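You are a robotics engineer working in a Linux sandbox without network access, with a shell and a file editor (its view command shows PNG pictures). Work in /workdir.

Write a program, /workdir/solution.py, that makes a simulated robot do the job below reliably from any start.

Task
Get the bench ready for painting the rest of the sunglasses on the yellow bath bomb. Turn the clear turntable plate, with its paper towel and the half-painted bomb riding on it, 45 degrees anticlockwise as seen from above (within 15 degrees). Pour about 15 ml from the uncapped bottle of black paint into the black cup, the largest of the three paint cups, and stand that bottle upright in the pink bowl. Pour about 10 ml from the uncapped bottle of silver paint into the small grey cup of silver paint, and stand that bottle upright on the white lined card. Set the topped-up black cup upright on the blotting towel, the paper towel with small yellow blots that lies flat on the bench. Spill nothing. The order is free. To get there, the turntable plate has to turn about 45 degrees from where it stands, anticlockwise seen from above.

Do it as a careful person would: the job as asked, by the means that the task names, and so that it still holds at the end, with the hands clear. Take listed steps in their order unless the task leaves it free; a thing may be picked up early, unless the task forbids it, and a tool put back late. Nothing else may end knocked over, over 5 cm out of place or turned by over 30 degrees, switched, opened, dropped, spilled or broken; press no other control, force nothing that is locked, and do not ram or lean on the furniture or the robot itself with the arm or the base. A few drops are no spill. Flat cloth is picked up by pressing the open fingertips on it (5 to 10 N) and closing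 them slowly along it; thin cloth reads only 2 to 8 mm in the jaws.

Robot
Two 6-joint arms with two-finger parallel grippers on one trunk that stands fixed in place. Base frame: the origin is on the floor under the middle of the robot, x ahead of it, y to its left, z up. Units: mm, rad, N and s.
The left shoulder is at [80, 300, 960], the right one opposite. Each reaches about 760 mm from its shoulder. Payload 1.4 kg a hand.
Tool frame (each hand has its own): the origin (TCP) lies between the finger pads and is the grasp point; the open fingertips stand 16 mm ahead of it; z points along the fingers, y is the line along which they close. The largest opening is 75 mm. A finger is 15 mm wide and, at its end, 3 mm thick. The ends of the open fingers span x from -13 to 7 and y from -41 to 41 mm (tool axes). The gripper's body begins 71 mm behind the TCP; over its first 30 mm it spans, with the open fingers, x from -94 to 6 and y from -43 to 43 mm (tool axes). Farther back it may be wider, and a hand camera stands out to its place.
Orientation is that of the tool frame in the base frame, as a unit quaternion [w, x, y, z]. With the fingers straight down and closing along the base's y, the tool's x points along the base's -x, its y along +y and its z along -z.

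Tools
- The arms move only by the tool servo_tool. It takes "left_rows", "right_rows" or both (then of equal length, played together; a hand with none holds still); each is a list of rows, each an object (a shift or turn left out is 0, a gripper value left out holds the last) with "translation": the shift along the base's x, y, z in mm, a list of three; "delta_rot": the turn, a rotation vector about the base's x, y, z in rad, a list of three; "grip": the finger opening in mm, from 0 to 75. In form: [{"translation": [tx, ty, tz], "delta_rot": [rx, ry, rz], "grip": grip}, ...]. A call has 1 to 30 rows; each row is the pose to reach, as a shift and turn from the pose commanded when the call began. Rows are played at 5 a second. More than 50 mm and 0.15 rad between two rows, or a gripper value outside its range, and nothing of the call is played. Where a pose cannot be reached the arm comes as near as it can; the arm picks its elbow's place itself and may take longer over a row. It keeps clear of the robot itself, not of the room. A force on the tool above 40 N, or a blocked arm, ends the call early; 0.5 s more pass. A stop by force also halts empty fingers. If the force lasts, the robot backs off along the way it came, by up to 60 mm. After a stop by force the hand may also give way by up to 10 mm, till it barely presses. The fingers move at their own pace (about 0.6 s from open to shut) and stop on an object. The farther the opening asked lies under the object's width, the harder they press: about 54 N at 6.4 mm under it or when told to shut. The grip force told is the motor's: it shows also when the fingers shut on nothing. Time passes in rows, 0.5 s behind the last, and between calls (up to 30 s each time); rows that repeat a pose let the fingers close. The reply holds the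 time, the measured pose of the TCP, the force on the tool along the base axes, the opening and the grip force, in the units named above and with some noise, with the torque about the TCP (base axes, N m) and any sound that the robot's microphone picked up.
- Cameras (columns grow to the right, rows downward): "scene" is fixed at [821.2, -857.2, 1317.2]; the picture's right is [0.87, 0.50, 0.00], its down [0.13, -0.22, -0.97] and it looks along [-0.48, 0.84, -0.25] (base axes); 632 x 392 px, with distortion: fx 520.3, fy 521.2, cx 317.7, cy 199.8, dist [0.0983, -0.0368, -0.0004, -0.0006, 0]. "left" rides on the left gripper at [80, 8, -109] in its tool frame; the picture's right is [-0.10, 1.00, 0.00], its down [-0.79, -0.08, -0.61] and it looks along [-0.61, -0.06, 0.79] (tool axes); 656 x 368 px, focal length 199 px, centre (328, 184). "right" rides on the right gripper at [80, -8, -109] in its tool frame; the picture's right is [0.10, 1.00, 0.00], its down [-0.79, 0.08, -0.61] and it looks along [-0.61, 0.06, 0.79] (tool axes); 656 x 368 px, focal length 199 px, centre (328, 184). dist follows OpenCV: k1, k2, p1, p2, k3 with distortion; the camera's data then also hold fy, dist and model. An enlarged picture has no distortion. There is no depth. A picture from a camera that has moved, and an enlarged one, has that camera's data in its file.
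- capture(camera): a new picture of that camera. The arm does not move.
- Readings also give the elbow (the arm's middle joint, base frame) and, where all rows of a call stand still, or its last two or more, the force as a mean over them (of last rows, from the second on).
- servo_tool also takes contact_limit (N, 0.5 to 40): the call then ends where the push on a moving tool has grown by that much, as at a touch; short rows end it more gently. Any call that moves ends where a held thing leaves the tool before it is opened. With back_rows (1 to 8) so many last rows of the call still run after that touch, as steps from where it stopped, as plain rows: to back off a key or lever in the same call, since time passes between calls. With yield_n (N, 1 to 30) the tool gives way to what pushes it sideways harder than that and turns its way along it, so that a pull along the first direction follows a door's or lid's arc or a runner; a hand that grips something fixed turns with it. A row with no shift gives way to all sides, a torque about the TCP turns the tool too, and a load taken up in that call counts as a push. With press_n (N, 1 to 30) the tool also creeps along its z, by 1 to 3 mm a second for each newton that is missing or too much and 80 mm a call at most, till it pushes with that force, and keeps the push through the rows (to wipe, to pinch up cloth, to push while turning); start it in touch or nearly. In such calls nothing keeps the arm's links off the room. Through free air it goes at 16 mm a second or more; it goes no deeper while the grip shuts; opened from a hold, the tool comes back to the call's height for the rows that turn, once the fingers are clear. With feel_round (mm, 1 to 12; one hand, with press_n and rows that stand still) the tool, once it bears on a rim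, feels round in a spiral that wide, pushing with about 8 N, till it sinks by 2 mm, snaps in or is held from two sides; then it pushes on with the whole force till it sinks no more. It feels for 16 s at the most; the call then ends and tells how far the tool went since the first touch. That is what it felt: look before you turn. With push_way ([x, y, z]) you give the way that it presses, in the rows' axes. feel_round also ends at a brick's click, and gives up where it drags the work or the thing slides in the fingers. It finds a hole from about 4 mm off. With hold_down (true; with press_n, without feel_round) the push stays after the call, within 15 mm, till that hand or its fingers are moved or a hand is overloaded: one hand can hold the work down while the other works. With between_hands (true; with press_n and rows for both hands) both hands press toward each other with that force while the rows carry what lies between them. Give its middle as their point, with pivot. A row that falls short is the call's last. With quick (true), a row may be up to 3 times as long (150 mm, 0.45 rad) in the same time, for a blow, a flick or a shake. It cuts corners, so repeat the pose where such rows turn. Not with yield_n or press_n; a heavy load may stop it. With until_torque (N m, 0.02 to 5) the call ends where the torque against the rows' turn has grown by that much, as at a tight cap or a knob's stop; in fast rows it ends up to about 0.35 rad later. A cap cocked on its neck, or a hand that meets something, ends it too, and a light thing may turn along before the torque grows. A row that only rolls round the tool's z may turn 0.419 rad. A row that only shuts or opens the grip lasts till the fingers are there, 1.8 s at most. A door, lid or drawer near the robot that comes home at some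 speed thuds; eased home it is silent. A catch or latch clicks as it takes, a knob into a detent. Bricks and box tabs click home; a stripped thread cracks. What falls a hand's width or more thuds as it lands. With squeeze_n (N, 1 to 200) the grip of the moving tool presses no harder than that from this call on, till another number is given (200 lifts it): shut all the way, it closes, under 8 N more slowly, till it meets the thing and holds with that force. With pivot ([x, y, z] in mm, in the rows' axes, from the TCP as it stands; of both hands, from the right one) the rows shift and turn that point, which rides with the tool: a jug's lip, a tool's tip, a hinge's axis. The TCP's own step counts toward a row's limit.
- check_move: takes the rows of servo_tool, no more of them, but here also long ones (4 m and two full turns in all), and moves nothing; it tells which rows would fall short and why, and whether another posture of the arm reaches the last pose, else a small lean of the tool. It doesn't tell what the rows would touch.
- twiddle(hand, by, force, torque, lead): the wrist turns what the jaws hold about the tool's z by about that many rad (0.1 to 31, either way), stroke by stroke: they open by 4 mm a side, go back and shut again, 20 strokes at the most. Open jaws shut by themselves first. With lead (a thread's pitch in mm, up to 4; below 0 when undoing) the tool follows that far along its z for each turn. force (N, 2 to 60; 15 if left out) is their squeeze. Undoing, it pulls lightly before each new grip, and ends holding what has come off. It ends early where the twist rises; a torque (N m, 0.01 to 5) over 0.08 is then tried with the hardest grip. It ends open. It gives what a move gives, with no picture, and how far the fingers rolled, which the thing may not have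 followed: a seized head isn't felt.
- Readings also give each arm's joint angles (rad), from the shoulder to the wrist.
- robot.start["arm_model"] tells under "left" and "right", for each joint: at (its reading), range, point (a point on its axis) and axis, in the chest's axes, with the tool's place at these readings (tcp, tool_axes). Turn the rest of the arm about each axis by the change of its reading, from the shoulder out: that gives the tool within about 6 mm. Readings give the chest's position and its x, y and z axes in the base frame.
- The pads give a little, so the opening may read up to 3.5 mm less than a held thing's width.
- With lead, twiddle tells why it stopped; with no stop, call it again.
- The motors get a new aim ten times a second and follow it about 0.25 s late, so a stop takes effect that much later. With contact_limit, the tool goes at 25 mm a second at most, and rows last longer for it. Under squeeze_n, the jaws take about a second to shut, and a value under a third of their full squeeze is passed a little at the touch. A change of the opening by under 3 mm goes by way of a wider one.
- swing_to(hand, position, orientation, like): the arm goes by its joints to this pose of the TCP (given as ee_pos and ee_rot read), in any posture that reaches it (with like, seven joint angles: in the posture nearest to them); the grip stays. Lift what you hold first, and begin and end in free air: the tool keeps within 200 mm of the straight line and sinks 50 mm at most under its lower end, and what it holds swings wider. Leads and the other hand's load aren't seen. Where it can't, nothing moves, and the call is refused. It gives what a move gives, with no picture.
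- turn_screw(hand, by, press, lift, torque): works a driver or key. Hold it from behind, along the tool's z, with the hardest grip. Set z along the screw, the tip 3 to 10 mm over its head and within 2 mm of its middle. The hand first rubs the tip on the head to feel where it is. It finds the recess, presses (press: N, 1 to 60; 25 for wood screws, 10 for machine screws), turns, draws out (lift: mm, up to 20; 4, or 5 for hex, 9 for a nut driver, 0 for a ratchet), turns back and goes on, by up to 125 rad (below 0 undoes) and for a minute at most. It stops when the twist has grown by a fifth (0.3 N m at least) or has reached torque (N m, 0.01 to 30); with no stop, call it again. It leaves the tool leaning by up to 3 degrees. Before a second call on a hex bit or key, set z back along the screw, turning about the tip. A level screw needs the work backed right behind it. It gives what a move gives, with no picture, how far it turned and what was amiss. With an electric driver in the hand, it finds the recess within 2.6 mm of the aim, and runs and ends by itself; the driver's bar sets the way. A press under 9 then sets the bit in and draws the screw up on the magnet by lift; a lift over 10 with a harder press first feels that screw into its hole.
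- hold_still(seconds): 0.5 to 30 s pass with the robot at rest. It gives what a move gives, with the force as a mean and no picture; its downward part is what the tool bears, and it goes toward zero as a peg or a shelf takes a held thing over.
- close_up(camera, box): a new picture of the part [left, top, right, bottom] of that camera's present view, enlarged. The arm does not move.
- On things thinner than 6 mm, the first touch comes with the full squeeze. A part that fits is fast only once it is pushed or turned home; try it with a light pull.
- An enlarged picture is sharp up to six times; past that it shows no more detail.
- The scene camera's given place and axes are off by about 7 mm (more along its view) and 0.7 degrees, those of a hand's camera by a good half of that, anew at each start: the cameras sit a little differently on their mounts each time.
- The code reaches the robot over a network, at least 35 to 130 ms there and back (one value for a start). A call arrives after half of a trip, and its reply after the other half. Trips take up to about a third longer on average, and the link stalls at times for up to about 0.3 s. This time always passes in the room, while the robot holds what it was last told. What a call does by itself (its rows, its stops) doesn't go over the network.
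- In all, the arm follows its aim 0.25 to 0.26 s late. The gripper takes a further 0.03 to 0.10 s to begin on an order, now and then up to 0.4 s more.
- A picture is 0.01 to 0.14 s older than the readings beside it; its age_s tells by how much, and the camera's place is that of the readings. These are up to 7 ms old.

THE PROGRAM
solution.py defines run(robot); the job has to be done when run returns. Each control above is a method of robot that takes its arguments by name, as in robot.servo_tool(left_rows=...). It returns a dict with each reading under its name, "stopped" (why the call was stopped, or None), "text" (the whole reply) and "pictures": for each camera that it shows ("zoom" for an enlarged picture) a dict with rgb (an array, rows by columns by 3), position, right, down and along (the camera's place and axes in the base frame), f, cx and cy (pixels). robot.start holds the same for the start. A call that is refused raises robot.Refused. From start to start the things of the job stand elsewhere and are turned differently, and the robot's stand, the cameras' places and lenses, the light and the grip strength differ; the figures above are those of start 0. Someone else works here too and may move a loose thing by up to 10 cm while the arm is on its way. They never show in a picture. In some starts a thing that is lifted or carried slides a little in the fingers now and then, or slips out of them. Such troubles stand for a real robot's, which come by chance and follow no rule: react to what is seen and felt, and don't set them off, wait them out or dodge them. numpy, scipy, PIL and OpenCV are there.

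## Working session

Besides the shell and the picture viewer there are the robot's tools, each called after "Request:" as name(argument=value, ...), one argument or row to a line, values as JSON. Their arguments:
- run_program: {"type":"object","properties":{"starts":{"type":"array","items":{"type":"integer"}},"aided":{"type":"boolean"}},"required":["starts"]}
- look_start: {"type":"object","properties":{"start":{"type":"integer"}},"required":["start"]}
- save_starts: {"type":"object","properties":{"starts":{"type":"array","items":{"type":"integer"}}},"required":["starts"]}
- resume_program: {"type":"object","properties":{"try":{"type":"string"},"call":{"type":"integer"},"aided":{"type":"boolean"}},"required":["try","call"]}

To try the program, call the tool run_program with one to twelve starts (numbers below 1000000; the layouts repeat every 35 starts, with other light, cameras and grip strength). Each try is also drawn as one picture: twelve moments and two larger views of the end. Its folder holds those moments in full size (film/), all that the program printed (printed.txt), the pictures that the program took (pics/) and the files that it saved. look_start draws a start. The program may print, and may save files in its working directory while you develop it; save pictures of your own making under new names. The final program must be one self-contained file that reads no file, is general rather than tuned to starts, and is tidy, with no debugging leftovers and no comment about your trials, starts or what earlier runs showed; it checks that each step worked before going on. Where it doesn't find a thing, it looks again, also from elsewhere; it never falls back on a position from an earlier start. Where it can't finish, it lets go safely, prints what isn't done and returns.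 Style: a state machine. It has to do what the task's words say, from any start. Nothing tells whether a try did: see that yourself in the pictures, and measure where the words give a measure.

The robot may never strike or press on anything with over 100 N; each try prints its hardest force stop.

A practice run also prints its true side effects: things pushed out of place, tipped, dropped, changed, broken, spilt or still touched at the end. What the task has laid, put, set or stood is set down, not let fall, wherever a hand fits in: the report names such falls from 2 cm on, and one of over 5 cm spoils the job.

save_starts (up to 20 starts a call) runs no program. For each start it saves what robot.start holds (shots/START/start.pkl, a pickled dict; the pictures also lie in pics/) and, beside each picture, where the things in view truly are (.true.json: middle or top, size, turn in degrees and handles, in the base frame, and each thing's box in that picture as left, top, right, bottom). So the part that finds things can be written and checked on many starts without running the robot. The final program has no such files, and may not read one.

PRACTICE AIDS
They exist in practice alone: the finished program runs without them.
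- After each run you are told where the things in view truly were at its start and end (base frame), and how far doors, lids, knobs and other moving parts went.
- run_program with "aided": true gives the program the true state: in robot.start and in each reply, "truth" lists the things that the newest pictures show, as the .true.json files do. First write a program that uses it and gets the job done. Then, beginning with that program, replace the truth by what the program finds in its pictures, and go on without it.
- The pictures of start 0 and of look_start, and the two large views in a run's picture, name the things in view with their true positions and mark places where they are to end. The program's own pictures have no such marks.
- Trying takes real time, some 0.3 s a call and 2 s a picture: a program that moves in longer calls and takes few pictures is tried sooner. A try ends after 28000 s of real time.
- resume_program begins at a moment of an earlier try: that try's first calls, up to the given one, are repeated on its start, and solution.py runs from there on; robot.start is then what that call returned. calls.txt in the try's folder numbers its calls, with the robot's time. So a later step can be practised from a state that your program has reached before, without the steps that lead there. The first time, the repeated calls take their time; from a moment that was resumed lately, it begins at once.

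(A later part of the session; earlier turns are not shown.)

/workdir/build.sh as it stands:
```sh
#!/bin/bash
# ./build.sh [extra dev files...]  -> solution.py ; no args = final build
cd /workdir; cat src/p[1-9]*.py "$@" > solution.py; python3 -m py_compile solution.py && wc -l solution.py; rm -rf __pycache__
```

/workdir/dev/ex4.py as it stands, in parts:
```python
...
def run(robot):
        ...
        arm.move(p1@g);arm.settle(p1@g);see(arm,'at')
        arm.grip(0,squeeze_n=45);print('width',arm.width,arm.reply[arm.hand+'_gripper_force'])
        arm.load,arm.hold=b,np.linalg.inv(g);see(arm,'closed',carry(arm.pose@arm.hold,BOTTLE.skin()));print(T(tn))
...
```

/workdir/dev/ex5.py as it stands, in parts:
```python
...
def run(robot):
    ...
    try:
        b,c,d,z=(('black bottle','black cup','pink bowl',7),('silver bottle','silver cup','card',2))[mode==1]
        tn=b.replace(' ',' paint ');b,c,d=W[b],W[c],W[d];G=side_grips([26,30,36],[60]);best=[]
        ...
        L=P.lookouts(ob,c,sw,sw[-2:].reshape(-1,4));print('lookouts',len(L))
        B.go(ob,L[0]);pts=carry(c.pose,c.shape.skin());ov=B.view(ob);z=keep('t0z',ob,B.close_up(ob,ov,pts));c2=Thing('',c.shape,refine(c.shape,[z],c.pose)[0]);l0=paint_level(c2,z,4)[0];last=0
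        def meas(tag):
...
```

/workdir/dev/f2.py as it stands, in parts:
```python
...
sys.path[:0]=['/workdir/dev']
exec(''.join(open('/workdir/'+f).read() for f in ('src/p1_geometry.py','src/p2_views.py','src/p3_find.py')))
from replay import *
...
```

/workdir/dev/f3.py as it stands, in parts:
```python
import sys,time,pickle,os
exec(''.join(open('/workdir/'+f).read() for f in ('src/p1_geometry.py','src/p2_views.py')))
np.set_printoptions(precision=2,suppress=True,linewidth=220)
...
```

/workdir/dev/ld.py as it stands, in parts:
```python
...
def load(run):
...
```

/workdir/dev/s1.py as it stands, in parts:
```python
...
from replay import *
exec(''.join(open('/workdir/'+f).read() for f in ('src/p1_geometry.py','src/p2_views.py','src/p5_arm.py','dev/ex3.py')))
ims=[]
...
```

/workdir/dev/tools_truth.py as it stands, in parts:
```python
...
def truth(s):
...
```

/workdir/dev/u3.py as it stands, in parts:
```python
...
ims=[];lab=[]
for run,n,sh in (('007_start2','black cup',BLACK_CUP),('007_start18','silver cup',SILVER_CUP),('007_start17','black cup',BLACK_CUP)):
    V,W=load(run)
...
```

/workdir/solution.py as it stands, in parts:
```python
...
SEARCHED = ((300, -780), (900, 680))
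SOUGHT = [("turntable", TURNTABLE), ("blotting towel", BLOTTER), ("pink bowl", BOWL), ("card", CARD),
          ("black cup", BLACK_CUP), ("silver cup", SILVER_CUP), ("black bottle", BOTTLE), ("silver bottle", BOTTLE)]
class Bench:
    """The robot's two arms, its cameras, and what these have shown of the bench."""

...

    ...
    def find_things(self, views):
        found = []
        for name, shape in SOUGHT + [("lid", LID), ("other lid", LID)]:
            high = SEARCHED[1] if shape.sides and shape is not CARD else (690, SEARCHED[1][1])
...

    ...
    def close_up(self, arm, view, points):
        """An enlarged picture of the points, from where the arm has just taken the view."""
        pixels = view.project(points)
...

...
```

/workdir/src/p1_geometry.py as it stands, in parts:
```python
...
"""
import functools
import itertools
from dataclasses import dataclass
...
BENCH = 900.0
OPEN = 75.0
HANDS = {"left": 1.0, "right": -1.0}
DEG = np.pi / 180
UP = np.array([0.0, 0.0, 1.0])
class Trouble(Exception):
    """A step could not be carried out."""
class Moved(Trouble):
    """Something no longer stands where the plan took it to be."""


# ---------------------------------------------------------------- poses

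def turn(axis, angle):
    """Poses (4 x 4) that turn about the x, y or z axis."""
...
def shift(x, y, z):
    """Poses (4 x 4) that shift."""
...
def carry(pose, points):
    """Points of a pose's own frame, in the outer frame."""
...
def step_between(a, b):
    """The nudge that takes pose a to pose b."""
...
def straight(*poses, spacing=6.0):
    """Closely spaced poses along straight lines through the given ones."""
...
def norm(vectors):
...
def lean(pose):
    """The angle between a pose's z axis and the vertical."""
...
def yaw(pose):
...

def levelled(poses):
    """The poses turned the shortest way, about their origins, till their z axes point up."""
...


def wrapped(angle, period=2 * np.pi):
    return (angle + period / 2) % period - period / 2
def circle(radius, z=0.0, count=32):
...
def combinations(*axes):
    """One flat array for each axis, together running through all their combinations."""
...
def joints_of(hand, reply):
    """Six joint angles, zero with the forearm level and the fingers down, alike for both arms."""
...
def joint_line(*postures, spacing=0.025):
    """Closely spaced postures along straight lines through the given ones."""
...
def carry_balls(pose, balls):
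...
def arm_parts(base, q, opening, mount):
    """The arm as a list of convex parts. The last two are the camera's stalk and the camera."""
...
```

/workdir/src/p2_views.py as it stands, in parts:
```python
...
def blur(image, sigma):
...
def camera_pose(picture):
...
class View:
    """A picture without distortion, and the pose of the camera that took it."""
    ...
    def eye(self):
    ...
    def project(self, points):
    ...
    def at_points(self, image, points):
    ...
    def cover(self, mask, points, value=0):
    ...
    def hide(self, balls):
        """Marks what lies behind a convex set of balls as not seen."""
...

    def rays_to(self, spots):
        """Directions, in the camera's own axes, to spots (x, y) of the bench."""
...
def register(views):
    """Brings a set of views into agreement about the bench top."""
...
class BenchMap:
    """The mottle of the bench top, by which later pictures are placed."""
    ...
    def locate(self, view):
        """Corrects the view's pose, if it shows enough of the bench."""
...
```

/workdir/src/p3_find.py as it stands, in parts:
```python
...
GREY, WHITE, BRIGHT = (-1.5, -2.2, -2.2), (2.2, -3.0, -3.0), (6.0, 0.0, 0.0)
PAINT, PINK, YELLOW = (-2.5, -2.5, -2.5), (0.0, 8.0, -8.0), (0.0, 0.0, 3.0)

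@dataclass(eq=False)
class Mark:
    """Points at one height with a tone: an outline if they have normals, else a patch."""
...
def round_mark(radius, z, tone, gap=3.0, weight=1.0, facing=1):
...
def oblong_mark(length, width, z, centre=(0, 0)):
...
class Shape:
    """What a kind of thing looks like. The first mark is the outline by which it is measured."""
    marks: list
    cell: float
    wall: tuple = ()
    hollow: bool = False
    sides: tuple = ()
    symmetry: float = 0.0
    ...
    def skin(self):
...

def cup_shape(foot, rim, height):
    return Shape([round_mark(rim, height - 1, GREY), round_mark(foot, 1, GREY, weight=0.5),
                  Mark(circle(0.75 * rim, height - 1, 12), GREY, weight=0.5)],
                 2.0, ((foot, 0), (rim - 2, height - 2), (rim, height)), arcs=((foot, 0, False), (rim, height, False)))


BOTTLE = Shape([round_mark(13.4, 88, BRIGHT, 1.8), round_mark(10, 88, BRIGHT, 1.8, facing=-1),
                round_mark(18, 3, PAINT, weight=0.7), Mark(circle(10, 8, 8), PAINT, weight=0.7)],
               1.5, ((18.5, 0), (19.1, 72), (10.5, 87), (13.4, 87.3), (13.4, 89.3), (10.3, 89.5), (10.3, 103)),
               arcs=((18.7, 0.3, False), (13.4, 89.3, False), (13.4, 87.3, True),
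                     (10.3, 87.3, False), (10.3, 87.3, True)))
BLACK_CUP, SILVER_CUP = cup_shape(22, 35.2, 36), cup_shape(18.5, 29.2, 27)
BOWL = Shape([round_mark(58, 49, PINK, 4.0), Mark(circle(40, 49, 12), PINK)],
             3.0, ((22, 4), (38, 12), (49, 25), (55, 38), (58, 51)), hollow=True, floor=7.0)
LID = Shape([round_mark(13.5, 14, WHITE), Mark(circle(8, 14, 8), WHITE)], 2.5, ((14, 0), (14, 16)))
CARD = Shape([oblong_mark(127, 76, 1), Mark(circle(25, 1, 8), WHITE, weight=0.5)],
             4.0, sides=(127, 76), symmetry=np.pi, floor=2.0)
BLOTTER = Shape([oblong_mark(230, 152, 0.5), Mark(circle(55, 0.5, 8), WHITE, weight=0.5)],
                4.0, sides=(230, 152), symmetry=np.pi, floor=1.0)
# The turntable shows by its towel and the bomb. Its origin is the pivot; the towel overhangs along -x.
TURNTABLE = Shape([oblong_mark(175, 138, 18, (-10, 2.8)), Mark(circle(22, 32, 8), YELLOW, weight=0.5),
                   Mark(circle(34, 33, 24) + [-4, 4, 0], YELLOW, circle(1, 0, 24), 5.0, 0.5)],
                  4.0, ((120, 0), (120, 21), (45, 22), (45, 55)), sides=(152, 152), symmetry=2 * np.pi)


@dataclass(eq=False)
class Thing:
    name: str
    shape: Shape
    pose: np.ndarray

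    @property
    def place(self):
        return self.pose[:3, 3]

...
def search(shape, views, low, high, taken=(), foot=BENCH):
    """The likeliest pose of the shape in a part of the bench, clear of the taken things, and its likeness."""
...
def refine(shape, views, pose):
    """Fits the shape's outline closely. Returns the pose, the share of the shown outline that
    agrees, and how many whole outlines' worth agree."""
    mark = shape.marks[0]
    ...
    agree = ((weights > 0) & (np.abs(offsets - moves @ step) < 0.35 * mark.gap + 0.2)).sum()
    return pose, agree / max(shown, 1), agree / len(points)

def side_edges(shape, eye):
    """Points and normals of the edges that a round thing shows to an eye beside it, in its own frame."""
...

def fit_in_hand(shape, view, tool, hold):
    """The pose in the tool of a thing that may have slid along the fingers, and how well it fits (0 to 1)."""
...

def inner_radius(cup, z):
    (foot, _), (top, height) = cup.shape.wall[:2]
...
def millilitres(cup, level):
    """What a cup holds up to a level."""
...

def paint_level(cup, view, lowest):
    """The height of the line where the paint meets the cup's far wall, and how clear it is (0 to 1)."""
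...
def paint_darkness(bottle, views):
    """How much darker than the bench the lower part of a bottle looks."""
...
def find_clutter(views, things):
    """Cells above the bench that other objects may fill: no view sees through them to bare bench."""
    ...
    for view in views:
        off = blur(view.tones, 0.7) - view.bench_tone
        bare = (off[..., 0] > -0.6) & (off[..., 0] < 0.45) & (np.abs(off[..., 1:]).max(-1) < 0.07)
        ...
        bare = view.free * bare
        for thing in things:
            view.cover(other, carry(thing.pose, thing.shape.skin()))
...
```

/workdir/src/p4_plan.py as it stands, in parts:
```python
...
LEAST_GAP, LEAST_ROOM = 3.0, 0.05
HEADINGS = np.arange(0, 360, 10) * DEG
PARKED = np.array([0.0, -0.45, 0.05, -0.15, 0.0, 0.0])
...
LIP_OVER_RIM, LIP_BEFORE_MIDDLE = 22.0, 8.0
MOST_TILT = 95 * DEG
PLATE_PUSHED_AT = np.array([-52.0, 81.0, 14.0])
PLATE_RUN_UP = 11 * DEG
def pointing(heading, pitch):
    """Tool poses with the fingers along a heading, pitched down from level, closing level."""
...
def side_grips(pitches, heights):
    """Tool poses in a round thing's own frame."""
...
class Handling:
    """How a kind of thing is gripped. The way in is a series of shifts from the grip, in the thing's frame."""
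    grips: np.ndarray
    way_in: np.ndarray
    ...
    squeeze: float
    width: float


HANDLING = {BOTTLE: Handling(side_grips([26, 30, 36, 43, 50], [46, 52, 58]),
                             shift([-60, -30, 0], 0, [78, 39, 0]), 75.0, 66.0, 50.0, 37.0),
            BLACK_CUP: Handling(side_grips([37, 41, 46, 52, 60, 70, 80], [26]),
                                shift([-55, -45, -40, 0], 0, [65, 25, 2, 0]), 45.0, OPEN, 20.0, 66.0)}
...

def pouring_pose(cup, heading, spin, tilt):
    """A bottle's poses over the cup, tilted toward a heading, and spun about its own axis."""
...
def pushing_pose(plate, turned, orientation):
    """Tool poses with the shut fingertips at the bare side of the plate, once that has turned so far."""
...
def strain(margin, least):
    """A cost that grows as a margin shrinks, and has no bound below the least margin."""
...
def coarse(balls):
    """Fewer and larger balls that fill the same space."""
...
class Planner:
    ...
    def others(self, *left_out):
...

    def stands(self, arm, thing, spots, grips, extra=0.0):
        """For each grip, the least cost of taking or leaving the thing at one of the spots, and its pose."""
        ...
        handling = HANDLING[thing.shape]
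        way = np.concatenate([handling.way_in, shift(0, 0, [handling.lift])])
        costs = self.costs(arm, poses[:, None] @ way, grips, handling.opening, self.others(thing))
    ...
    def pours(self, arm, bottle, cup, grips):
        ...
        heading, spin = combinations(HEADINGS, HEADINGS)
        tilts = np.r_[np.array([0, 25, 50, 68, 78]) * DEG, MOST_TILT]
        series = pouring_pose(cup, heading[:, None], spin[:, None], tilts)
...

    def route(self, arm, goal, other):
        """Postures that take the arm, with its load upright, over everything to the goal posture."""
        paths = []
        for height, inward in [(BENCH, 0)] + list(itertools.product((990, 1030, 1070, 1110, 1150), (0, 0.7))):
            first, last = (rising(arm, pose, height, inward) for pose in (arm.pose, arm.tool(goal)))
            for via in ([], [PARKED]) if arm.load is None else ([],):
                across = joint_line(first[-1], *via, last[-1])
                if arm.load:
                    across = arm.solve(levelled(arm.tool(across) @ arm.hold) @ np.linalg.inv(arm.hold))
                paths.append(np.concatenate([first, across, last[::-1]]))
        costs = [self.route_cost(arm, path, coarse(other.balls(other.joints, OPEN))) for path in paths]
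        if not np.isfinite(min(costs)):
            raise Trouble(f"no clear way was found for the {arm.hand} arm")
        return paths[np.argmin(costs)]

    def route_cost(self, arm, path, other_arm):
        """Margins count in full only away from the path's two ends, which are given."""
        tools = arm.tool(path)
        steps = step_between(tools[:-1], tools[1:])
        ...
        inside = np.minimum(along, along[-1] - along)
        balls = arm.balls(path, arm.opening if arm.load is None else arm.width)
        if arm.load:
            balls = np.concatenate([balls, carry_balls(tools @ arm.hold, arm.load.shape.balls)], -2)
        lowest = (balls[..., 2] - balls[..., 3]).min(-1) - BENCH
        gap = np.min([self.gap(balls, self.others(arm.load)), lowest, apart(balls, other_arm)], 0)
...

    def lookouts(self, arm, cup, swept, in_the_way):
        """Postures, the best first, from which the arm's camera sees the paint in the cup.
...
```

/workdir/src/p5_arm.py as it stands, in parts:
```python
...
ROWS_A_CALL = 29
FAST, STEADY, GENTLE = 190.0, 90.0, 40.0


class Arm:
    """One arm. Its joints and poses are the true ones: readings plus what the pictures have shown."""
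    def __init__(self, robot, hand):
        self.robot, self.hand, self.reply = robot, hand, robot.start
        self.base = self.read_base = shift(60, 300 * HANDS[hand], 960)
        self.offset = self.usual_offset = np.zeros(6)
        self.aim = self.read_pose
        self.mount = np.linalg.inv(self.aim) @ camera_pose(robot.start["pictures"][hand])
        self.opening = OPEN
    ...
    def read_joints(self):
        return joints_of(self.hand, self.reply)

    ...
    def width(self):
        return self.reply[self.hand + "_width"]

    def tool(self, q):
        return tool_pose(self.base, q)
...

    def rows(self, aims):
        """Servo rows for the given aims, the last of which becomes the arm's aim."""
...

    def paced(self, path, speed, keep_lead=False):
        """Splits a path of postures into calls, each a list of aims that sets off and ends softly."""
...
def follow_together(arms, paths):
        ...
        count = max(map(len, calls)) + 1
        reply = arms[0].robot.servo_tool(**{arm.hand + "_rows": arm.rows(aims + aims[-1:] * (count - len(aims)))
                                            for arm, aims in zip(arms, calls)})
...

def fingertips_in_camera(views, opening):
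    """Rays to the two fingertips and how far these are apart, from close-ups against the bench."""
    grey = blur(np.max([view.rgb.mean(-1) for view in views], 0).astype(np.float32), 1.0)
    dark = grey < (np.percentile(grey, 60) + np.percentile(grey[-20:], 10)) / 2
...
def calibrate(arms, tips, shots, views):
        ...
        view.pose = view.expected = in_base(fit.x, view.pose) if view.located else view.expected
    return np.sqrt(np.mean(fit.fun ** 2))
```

View /workdir/v/a.png

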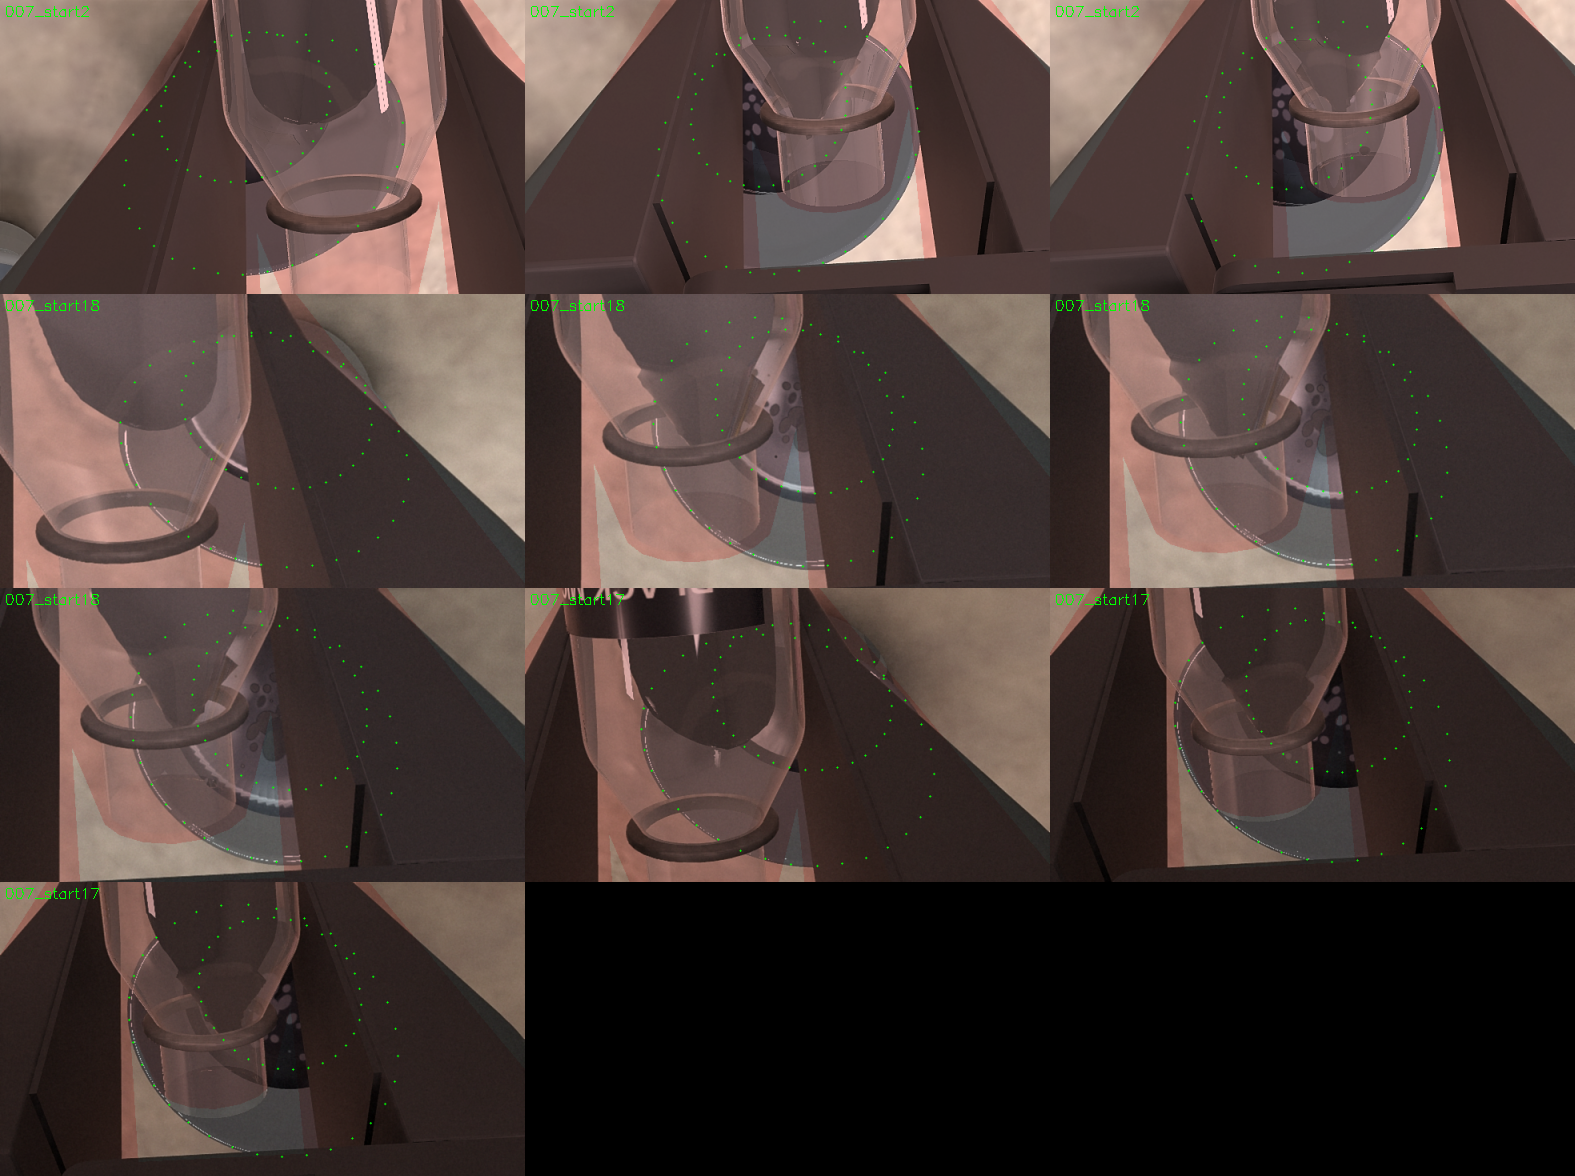

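```bash
cd /workdir && python3 -c "
import sys;sys.path[:0]=['dev']
from tools_truth import *
for n,t in truth(0).items(): print({k:v for k,v in t.items() if k!='box'})" | cut -c1-200; cd dev; OMP_NUM_THREADS=1 timeout 500 python3 pl4.py "range(35,49)" | cut -c1-260 & cd /workdir/dev; OMP_NUM_THREADS=1 timeout 500 python3 pl4.py "range(49,63)" | cut -c1-260; wait
```

```text
{'name': 'turntable plate', 'centre': [772.0, -29.0, 916.0], 'handles': [[733.0, 36.0, 916.0]], 'moves': 'turns', 'axis': [0.0, 0.0, 1.0], 'pivot': [772.0, -29.0, 918.0], 'now': 0.0, 'shut_open': [0.0
{'name': 'black paint bottle', 'centre': [505.0, 194.0, 951.0], 'size': [38.0, 38.0, 103.0], 'yaw': 179.0, 'tilt': 0, 'foot_top_z': [900.0, 1003.0]}
{'name': 'black paint cup', 'centre': [445.0, 93.0, 918.0], 'size': [66.0, 65.0, 36.0], 'yaw': 84.0, 'tilt': 0, 'foot_top_z': [900.0, 936.0]}
{'name': 'pink weighing bowl', 'centre': [381.0, 242.0, 926.0], 'size': [116.0, 113.0, 51.0], 'yaw': -107.0, 'tilt': 0, 'foot_top_z': [900.0, 951.0]}
{'name': 'silver paint bottle', 'centre': [493.0, -187.0, 951.0], 'size': [38.0, 38.0, 103.0], 'yaw': -129.0, 'tilt': 0, 'foot_top_z': [900.0, 1003.0]}
{'name': 'silver paint cup', 'centre': [490.0, -26.0, 914.0], 'size': [55.0, 53.0, 27.0], 'yaw': -169.0, 'tilt': 0, 'foot_top_z': [900.0, 927.0]}
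{'name': 'batch card', 'centre': [371.0, -124.0, 901.0], 'size': [127.0, 76.0, 2.0], 'yaw': 177.0, 'tilt': 0, 'foot_top_z': [900.0, 902.0]}
{'name': 'blotting paper towel', 'centre': [719.0, 149.0, 900.0], 'corners': [[833.0, 74.0, 900.0], [833.0, 224.0, 900.0], [605.0, 225.0, 900.0], [605.0, 75.0, 900.0]], 'top_z': 901.0, 'own_corners': 
{'name': 'lid', 'centre': [500.0, 360.0, 907.0], 'size': [27.0, 27.0, 15.0], 'yaw': -90.0, 'tilt': 0, 'foot_top_z': [900.0, 915.0]}
{'name': 'lid', 'centre': [500.0, -320.0, 907.0], 'size': [27.0, 27.0, 15.0], 'yaw': -90.0, 'tilt': 0, 'foot_top_z': [900.0, 915.0]}
{'name': 'stirring stick', 'centre': [670.0, 265.0, 901.0], 'size': [114.0, 10.0, 2.0], 'yaw': -12.0, 'tilt': 0, 'foot_top_z': [900.0, 902.0]}
{'name': 'blue mould plunger', 'centre': [640.0, -445.0, 932.0], 'size': [68.0, 68.0, 65.0], 'yaw': -90.0, 'tilt': 0, 'foot_top_z': [900.0, 965.0]}
{'name': 'unpainted bath bomb', 'centre': [670.0, 485.0, 935.0], 'size': [68.0, 68.0, 34.0], 'yaw': -145.0, 'tilt': 0, 'foot_top_z': [918.0, 952.0]}
{'name': 'mint green paintbrush', 'centre': [637.0, 55.0, 904.0], 'size': [166.0, 7.0, 7.0], 'yaw': -12.0, 'tilt': 1, 'foot_top_z': [899.0, 909.0]}
35 [black paint cup [488.5  78.7]] push 1.3 >19 >19 | r p30 h58 [0.7 2.9 0.7] >11 >11 L49 d465 e33 >12 >12 >9 >11 | l p30 h52 [0.9 2.5 1.1] >11 >11 L101 d466 e39 >13 >13 >10 >10 | l p41 h26 [ 1.  -0.   3.3] >11 [-45.2   0. ] >14 >13 15
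36 [silver paint bottle [ 353.2 -518.3]] push 1.1 >15 >15 | r p30 h58 [0.7 2.6 0.6] >11 >12 L6 d465 e33 >16 >16 >12 >13 | r p30 h58 [0.8 2.9 1. ] >11 >11 L17 d465 e33 >14 >14 >10 >10 | r p41 h26 [ 1.  -0.   2.8] >11 [-33.9   0. ] >14 >12 9
37 [black paint bottle [526.2 248.2]] push 1.3 >18 >18 | r p30 h58 [0.7 3.2 0.7] >11 >12 L72 d366 e40 >12 >12 >11 >11 | l p30 h52 [0.9 2.7 1.1] >11 >11 L88 d466 e39 >13 >13 >12 >10 | l p41 h26 [ 1.1 -0.   3.3] >12 [-45.2  14.4] >14 >13 14
38 [silver paint bottle [536.8  63.2]] push 1.4 >16 >16 | l p30 h58 [0.6 2.7 0.7] >12 >10 L14 d465 e33 >13 >13 >12 >13 | l p30 h58 [0.7 3.  0.9] >11 >12 L14 d465 e33 >13 >13 >11 >10 | l p41 h26 [ 2.9 -0.   2.8] >13 [-33.9   0. ] >14 >13 11
39 [batch card [ 352.4 -149.2]] push 1.1 >16 >16 | l p30 h58 [0.8 2.8 0.7] >13 >13 L11 d465 e33 >14 >14 >14 >14 | l p30 h58 [0.7 2.8 1. ] >11 >11 L7 d465 e33 >13 >13 >10 >10 | l p41 h26 [ 0.9 -0.   2.8] >11 [-33.9   0. ] >12 >13 12
40 [silver paint cup [ 479.5 -156.9]] push 1.3 >18 >18 | r p30 h58 [0.7 2.6 0.7] >11 >11 L5 d465 e33 >14 >14 >13 >10 | l p30 h58 [0.7 2.7 1. ] >11 >12 L19 d466 e39 >13 >13 >9 >10 | l p41 h26 [ 1.  -0.   3.3] >11 [-45.2   0. ] >15 >13 13
41 [silver paint cup [526.  -77.2]] push 1.3 >18 >18 | r p30 h58 [0.7 2.9 0.8] >11 >11 L59 d465 e33 >13 >13 >10 >11 | l p26 h58 [1.2 2.2 0.9] >11 >12 L21 d466 e39 >13 >13 >10 >11 | l p41 h26 [ 1.  -0.   3.7] >11 [-56.5  14.4] >14 >13 13
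42 [pink weighing bowl [381.7 163.7]] push 1.2 >17 >17 | r p30 h58 [0.7 3.1 0.8] >11 >13 L47 d465 e33 >13 >13 >12 >10 | l p30 h52 [0.9 2.5 1.1] >12 >12 L35 d366 e40 >12 >12 >12 >11 | l p41 h26 [ 1.  -0.   3.7] >12 [-56.5  14.4] >15 >13 13
43 [silver paint cup [525.6 292.2]] push 1.2 >15 >15 | l p30 h52 [0.8 3.6 0.9] >12 >13 FAIL no lookout 3
44 [black paint bottle [568.  168.2]] push 1.3 >18 >18 | r p30 h58 [0.7 2.9 0.6] >12 >10 L50 d465 e33 >13 >13 >11 >11 | l p30 h58 [0.6 2.6 1. ] >11 >11 L19 d466 e39 >13 >13 >10 >10 | l p41 h26 [ 1.  -0.   3.3] >11 [-45.2   0. ] >15 >13 13
45 [batch card [ 396.7 -130. ]] push 1.9 >18 >18 | r p30 h58 [0.7 2.7 0.7] >11 >13 L19 d365 e33 >12 >12 >11 >11 | l p30 h52 [0.9 2.6 1.1] >11 >11 L32 d466 e39 >14 >14 >9 >10 | l p37 h26 [ 2.1 -0.   4.8] >12 [-67.8   0. ] >14 >13 13
46 [silver paint cup [496.8   5.3]] push 1.4 >17 >17 | r p30 h58 [0.7 3.2 0.7] >11 >11 L71 d465 e33 >12 >12 >13 >10 | l p30 h58 [0.7 2.8 1. ] >11 >12 L84 d466 e39 >12 >12 >14 >10 | l p41 h26 [ 1.  -0.   3.3] >11 [-45.2   0. ] >14 >13 14
47 [silver paint bottle [435.5 -65.6]] push 1.1 >16 >16 | l p30 h58 [0.7 2.9 0.7] >13 >12 L17 d365 e33 >14 >14 >14 >14 | l p30 h58 [0.7 2.8 1. ] >11 >10 L62 d465 e33 >15 >15 >9 >10 | l p41 h26 [ 1.  -0.   2.8] >11 [-33.9   0. ] >13 >13 12
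48 [black paint cup [449.8  36.3]] push 1.2 >16 >16 | r p26 h58 [1.2 2.9 1.1] >12 >10 L72 d466 e39 >13 >13 >12 >11 | l p26 h58 [1.3 2.4 1. ] >11 >14 L18 d465 e33 >13 >13 >11 >10 | l p41 h26 [ 1. -0.  3.] >12 [-33.9   0. ] >16 >13 14
49 [black paint bottle [493.4 212.4]] push 1.3 >18 >18 | r p30 h58 [0.7 3.2 0.7] >11 >12 L40 d465 e33 >12 >12 >10 >12 | l p30 h58 [0.7 2.5 1. ] >11 >11 L36 d466 e39 >13 >13 >10 >10 | l p41 h26 [ 1.  -0.   3.3] >11 [-45.2   0. ] >15 >13 15
50 [pink weighing bowl [399.5 156.5]] push 1.3 >18 >18 | l p30 h52 [0.9 2.9 0.9] >13 >12 L61 d466 e39 >13 >13 >13 >14 | l p30 h58 [0.7 2.7 0.9] >11 >12 L34 d466 e39 >12 >12 >9 >11 | l p41 h26 [ 1.  -0.   3.3] >12 [-45.2   0. ] >15 >13 15
51 [silver paint bottle [ 525.2 -172.4]] push 1.4 >17 >17 | r p30 h58 [0.6 3.2 0.6] >11 >11 L43 d465 e33 >12 >12 >10 >12 | l p30 h52 [1.  2.9 1.1] >11 >11 L51 d467 e46 >14 >14 >11 >10 | l p41 h26 [ 1.  -0.   3.4] >11 [-45.2   0. ] >14 >13 14
52 [silver paint cup [567.  103.9]] push 1.1 >15 >15 | l p30 h58 [0.7 3.  0.7] >13 >13 L5 d365 e33 >16 >16 >11 >11 | l p30 h52 [0.9 4.1 1.1] >11 >10 L57 d367 e47 >16 >16 >11 >11 | l p41 h26 [ 1.1 -0.   2.8] >10 [-33.9   0. ] >15 >12 11
53 [black paint bottle [527.5 334.8]] push 1.4 >17 >17 | r p30 h58 [0.6 2.8 0.7] >12 >11 L93 d366 e40 >13 >13 >9 >11 | l p30 h52 [0.9 2.5 1.1] >11 >12 L109 d466 e39 >13 >13 >10 >8 | l p41 h26 [ 1. -0.  3.] >11 [-33.9   0. ] >14 >13 13
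54 [silver paint bottle [501.6 -59.6]] push 1.2 >16 >16 | r p30 h58 [0.6 3.  0.7] >12 >11 L43 d465 e33 >12 >12 >12 >10 | l p30 h58 [0.7 2.8 1. ] >11 >13 L93 d466 e39 >13 >13 >10 >10 | l p41 h26 [ 1. -0.  3.] >11 [-33.9   0. ] >14 >13 14
55 [batch card [384.1 -83. ]] push 1.3 >18 >18 | r p30 h58 [0.6 3.  0.7] >11 >12 L63 d465 e33 >12 >12 >9 >11 | l p30 h52 [0.9 2.7 1. ] >11 >13 L99 d466 e39 >12 >12 >12 >11 | l p41 h26 [ 1.  -0.   3.3] >12 [-45.2   0. ] >14 >13 12
56 [black paint cup [501.3 128.5]] push 1.3 >16 >16 | l p30 h58 [0.6 2.5 0.7] >12 >12 L29 d365 e33 >11 >11 >12 >14 | l p30 h58 [0.7 3.  1. ] >11 >12 L9 d465 e33 >14 >14 >12 >10 | l p41 h26 [ 1. -0.  3.] >11 [-33.9   0. ] >14 >13 14
57 [black paint bottle [452.4 238.2]] push 1.4 >17 >17 | r p30 h58 [0.6 2.5 0.7] >12 >11 L74 d465 e33 >12 >12 >10 >11 | l p26 h58 [1.4 2.4 1. ] >11 >11 L128 d466 e39 >13 >13 >15 >10 | l p41 h26 [ 1.  -0.   3.3] >11 [-45.2   0. ] >15 >13 15
58 [silver paint cup [564.3 -93.8]] push 1.3 >17 >17 | r p30 h58 [0.7 3.2 0.7] >11 >11 L5 d365 e33 >16 >16 >11 >11 | l p30 h58 [0.7 2.6 0.9] >11 >12 L40 d466 e39 >12 >12 >12 >10 | l p41 h26 [ 1.  -0.   3.3] >12 [-45.2   0. ] >15 >13 13
59 [pink weighing bowl [395.2 161.6]] push 1.3 >18 >18 | r p30 h58 [0.7 2.8 0.6] >11 >12 L58 d465 e33 >12 >12 >9 >12 | l p26 h58 [1.2 2.5 0.9] >11 >11 L110 d466 e39 >12 >12 >11 >11 | l p41 h26 [ 1.3 -0.   3.3] >13 [-45.2   0. ] >15 >13 13
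60 [silver paint bottle [567.7 -90.6]] push 1.6 >17 >17 | r p30 h58 [0.6 2.9 0.7] >12 >11 L48 d465 e33 >12 >12 >9 >11 | l p30 h58 [0.7 2.9 1. ] >11 >12 L43 d466 e39 >13 >13 >9 >10 | l p41 h26 [ 1.  -0.   3.3] >11 [-45.2   0. ] >15 >13 14
61 [pink weighing bowl [ 475.9 -209.5]] push 1.1 >15 >15 | r p36 h46 [0.6 2.9 0.5] >11 >11 FAIL no lookout 3
62 [black paint cup [435.9 -49.8]] push 1.4 >17 >17 | r p30 h58 [0.7 3.2 0.7] >11 >11 L48 d465 e33 >14 >14 >10 >11 | l p30 h52 [0.9 2.6 1.1] >11 >13 L54 d466 e39 >12 >12 >12 >10 | l p41 h26 [ 1.  -0.   3.5] >13 [-56.5   0. ] >16 >13 13
```

```bash
cd /workdir && cp -r src src_old && python3 - <<'E'
import re
def sub(f,a,b,n=1):
    s=open(f).read();assert s.count(a)>=1,(f,a);open(f,'w').write(s.replace(a,b) if n==0 else s.replace(a,b,n))
def between(f,a,z,b):
    s=open(f).read();i=s.index(a);j=s.index(z,i) if z else len(s);open(f,'w').write(s[:i]+b+s[j:])
f='src/p1_geometry.py'
sub(f,'import functools\n','import enum\nimport functools\n')
sub(f,'''    """Something no longer stands where the plan took it to be."""
''','''    """Something no longer stands where the plan took it to be."""


class NoRoom(Trouble):
    """No way was found that is within reach and clear of everything."""
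''')
between(f,'def levelled','def wrapped','''def levelled(poses, most=0.0):
    """The poses turned the shortest way, about their origins, till they lean by no more than the most."""
    axis = np.cross(poses[..., :3, 2], UP)
    spin = Rotation.from_rotvec(axis * (np.maximum(lean(poses) - most, 0) / (norm(axis) + 1e-12))[..., None])
    out = poses.copy()
    out[..., :3, :3] = spin.as_matrix() @ poses[..., :3, :3]
    return out


''')
f='src/p2_views.py'
sub(f,'''    def rays_to(self, spots):''','''    def bare(self):
        """Which pixels have the colour of the bare bench."""
        off = blur(self.tones, 0.7) - self.bench_tone
        bare = (off[..., 0] > -0.6) & (off[..., 0] < 0.45) & (np.abs(off[..., 1:]).max(-1) < 0.07)
        return bare.astype(np.float32)

    def rays_to(self, spots):''')
f='src/p3_find.py'
between(f,'        off = blur(view.tones, 0.7) - view.bench_tone','        for thing in things:','''        bare = view.free * view.bare()
        other = view.free - bare
''')
sub(f,'''    """What a kind of thing looks like. The first mark is the outline by which it is measured."""
    marks: list
    cell: float
''','''    """What a kind of thing looks like. The first mark is the outline by which it is measured.
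    The body is points where it is not see-through, the wall its radius at several heights."""
    marks: list = ()
    body: np.ndarray = None
    cell: float = 0.0
''')
between(f,'def cup_shape','@dataclass(eq=False)\nclass Thing','''def cup_shape(foot, rim, height):
    return Shape([round_mark(rim, height - 1, GREY), round_mark(foot, 1, GREY, weight=0.5),
                  Mark(circle(0.75 * rim, height - 1, 12), GREY, weight=0.5)],
                 body=np.r_[circle(rim - 8, height - 6, 16), circle(foot - 4, 6, 16)], cell=2.0,
                 wall=((foot, 0), (rim - 2, height - 2), (rim, height)), arcs=((foot, 0, False), (rim, height, False)))


def sheet_shape(length, width, thickness):
    return Shape([oblong_mark(length, width, thickness / 2), Mark(circle(width / 3, 1, 8), WHITE, weight=0.5)],
                 body=oblong_mark(length - 24, width - 24, 1).points, cell=4.0,
                 sides=(length, width), symmetry=np.pi, floor=thickness)


BOTTLE = Shape([round_mark(13.4, 88, BRIGHT, 1.8), round_mark(10, 88, BRIGHT, 1.8, facing=-1),
                round_mark(18, 3, PAINT, weight=0.7), Mark(circle(10, 8, 8), PAINT, weight=0.7)],
               body=np.r_[circle(12, 8, 12), circle(12, 20, 12)], cell=1.5,
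               wall=((18.5, 0), (19.1, 72), (10.5, 87), (13.4, 87.3), (13.4, 89.3), (10.3, 89.5), (10.3, 103)),
               arcs=((18.7, 0.3, False), (13.4, 89.3, False), (13.4, 87.3, True),
                     (10.3, 87.3, False), (10.3, 87.3, True)))
BLACK_CUP, SILVER_CUP = cup_shape(22, 35.2, 36), cup_shape(18.5, 29.2, 27)
CARD, BLOTTER = sheet_shape(127, 76, 2.0), sheet_shape(230, 152, 1.0)
BOWL = Shape([round_mark(58, 49, PINK, 4.0), Mark(circle(40, 49, 12), PINK)], body=circle(47, 40), cell=3.0,
             wall=((22, 4), (38, 12), (49, 25), (55, 38), (58, 51)), hollow=True, floor=7.0)
LID = Shape([round_mark(13.5, 14, WHITE), Mark(circle(8, 14, 8), WHITE)], body=circle(5, 8, 12), cell=2.5,
            wall=((14, 0), (14, 16)))
# The turntable shows by its towel and the bomb. Its origin is the pivot; the towel overhangs along -x.
TURNTABLE = Shape([oblong_mark(175, 138, 18, (-10, 2.8)), Mark(circle(22, 32, 8), YELLOW, weight=0.5),
                   Mark(circle(34, 33, 24) + [-4, 4, 0], YELLOW, circle(1, 0, 24), 5.0, 0.5)],
                  body=circle(50, 18), cell=4.0, wall=((120, 0), (120, 21), (45, 22), (45, 55)),
                  sides=(152, 152), symmetry=2 * np.pi)


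''')
between(f,'def fit_in_hand','def inner_radius','''# How far a thing may be off in its own frame: along x, y and z, and in degrees about x and y.
STANDING, HELD = np.array([7, 7, 1.5, 0.3, 0.3]), np.array([5, 0.5, 9, 0.4, 6])


def fit_edges(shape, view, pose, spread):
    """Fits a round thing to a view from beside it. Returns its pose, and how well that fits (0 to 1)."""
    points, normals = side_edges(shape, (np.linalg.inv(pose) @ view.pose)[:3, 3])
    tones = blur(view.tones * np.float32([1, 2, 2]), 0.7)
    chance = np.random.default_rng(0)
    waist = 0.6 * shape.height

    def moved(steps):
        x, y, z, roll, pitch = steps.T
        return pose @ shift(x, y, z + waist) @ turn("y", pitch * DEG) @ turn("x", roll * DEG) @ shift(0, 0, -waist)

    best = np.zeros((1, 5))
    for scale, gap, kept in ((1, 2.0, 60), (0.4, 1.4, 30), (0.2, 1.0, 20), (0.1, 0.8, 10), (0.05, 0.8, 10)):
        steps = best[chance.integers(len(best), size=3000)]
        steps = np.r_[best, steps + chance.normal(size=steps.shape) * np.maximum(scale * spread, 0.12)]
        inner, outer = (view.at_points(tones, carry(moved(steps), points + side * gap * normals)) for side in (-1, 1))
        fit = np.tanh(norm(inner - outer) / 0.3).mean(1) - 0.02 * np.tanh(steps[:, [0, 4]] ** 2 / 25).sum(1)
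        best = steps[np.argsort(-fit)[:kept]]
    return moved(np.median(best, 0)), fit.max()


def bare_share(thing, view):
    """How much of the thing's place shows bare bench in the view."""
    points = carry(thing.pose, thing.shape.body)[None]
    shown = view.at_points(view.free, points) > 0.99
    return (view.at_points(view.bare(), points) * shown).sum() / (shown.sum() + 5)


''')
f='src/p4_plan.py'
sub(f,'''The way in is a series of shifts from the grip, in the thing's frame."""''','''The way in is a series of shifts from the grip, in the thing's frame.
    The leans are those at which it can be carried."""''')
sub(f,'''    width: float
''','''    width: float
    leans: tuple
''')
between(f,'HANDLING = ','def pouring_pose','''HANDLING = {BOTTLE: Handling(side_grips([26, 30, 36, 43, 50], [46, 52, 58]), shift([-60, -30, 0], 0, [78, 39, 0]),
                             lift=75.0, opening=66.0, squeeze=50.0, width=37.0, leans=(0, 20, 40)),
            BLACK_CUP: Handling(side_grips([37, 41, 46, 52, 60, 70, 80], [26]), shift([-55, -40, 0], 0, [65, 2, 0]),
                                lift=45.0, opening=OPEN, squeeze=20.0, width=66.0, leans=(0,))}
BOMB = Shape(wall=((50, 0), (50, 55)))
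STREAM = Shape(wall=((13, 0), (13, LIP_OVER_RIM + 4)))


''')
sub(f,'MOST_TILT = 95 * DEG','FIRST_TILT, SAFE_TILT, MOST_TILT = 40 * DEG, 70 * DEG, 94 * DEG')
sub(f,'tilts = np.r_[np.array([0, 25, 50, 68, 78]) * DEG, MOST_TILT]','tilts = np.linspace(FIRST_TILT, MOST_TILT, 5)')
sub(f,'way = np.concatenate([handling.way_in, shift(0, 0, [handling.lift])])','way = np.concatenate([straight(*handling.way_in, spacing=50), shift(0, 0, [handling.lift])])')
between(f,'    def route(self','    def route_cost','''    def route(self, arm, goal, other):
        """Postures that take the arm over everything to the goal posture. A load leans no more than at the ends."""
        paths = []
        for height, inward in [(BENCH, 0)] + list(itertools.product((990, 1030, 1070, 1110, 1150), (0, 0.7))):
            first, last = (rising(arm, pose, height, inward) for pose in (arm.pose, arm.tool(goal)))
            for via in ([], [PARKED]) if arm.load is None else ([],):
                across = joint_line(first[-1], *via, last[-1])
                if arm.load:
                    held = arm.tool(across) @ arm.hold
                    held = levelled(held, np.linspace(*lean(held[[0, -1]]), len(held)))
                    across = arm.solve(held @ np.linalg.inv(arm.hold))
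                paths.append(np.concatenate([first, across, last[::-1]]))
        costs = [self.route_cost(arm, path, coarse(other.bulk(other.joints))) for path in paths]
        if not np.isfinite(min(costs)):
            raise NoRoom(f"no clear way was found for the {arm.hand} arm")
        return paths[np.argmin(costs)]

''')
between(f,'        balls = arm.balls(path, arm.opening if','        lowest = ','        balls = arm.bulk(path)\n')
between(f,'    def lookouts',None,'''    def lookouts(self, arm, thing, near):
        """Postures from which the arm's camera looks down at the thing, past the hand and its load.
        The first is the best, and near the given one; the later ones look from elsewhere and from farther off."""
        heading, nod, distance, column, row = combinations(
            HEADINGS, HANDLING[arm.load.shape].leans if arm.load else (0, 20, 40, 60),
            (170, 210, 270, 350, 450), (-0.6, 0.6) if arm.load else (-0.6, 0, 0.6), (-0.55, -0.25))
        grip = np.linalg.inv(arm.hold) if arm.load else pointing(0, 50 * DEG)
        cameras = turn("z", heading) @ turn("y", nod * DEG) @ grip @ arm.mount
        ways = np.einsum("nij,nj->ni", cameras[:, :3, :3], np.c_[column, row, np.ones(len(row))])
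        ways /= norm(ways)[:, None]
        points = carry(thing.pose, thing.shape.marks[0].points[::2])
        cameras[:, :3, 3] = points.mean(0) - distance[:, None] * ways
        q = arm.solve(cameras @ np.linalg.inv(arm.mount))
        cost = (strain(arm.room(q), LEAST_ROOM) + np.abs(np.arcsin(-ways[:, 2]) / DEG - 52) / 8
                + 3 * np.abs(np.log(distance / (130 + 2.5 * thing.shape.radius))) + norm(q - near))
        q, eyes, distance, cost = (values[np.isfinite(cost)] for values in (q, cameras[:, :3, 3], distance, cost))
        balls = arm.bulk(q)
        lowest = (balls[:, 3:, 2] - balls[:, 3:, 3]).min(1) - BENCH
        sights = points[:, None] + (eyes[:, None] - points)[:, :, None] * np.linspace(0.05, 0.6, 12)[:, None]
        hidden = self.gap(np.insert(sights, 3, 3.0, -1), self.others(thing, arm.load)) < 0
        cost += strain(np.minimum(self.gap(balls, self.others(arm.load)), lowest), 4 * LEAST_GAP)
        cost += np.maximum(BOTTLE.height + 12 - lowest, 0) / 20 + 8 * hidden.mean(1)
        while np.isfinite(cost).any():
            yield q[cost.argmin()]
            cost = np.where(norm(eyes - eyes[cost.argmin()]) < 120, np.inf, cost - distance / 150)


''')
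f='src/p5_arm.py'
between(f,'class Arm:','        self.base = self.read_base','''class Link:
    """The robot, and its newest readings."""

    def __init__(self, robot):
        self.robot, self.reply = robot, robot.start

    def play(self, aims, **options):
        """Leads each arm through its list of aims."""
        self.reply = self.robot.servo_tool(**{arm.hand + "_rows": arm.rows(own) for arm, own in aims.items()}, **options)
        for arm, own in aims.items():
            arm.aim = arm.read_pose if self.reply["stopped"] else own[-1]
        if self.reply["stopped"]:
            raise Trouble(f"a move was stopped: {self.reply['stopped']}")

    def wait(self, seconds):
        self.reply = self.robot.hold_still(seconds=seconds)

    def picture(self, camera):
        return self.robot.capture(camera=camera)["pictures"][camera]

    def enlarged(self, camera, box):
        return self.robot.close_up(camera=camera, box=box)["pictures"]["zoom"]


class Arm:
    """One arm. Its joints and poses are the true ones: readings plus what the pictures have shown."""

    def __init__(self, link, hand):
        self.link, self.hand = link, hand
''')
sub(f,'camera_pose(robot.start["pictures"][hand])','camera_pose(link.reply["pictures"][hand])')
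sub(f,'joints_of(self.hand, self.reply)','joints_of(self.hand, self.link.reply)')
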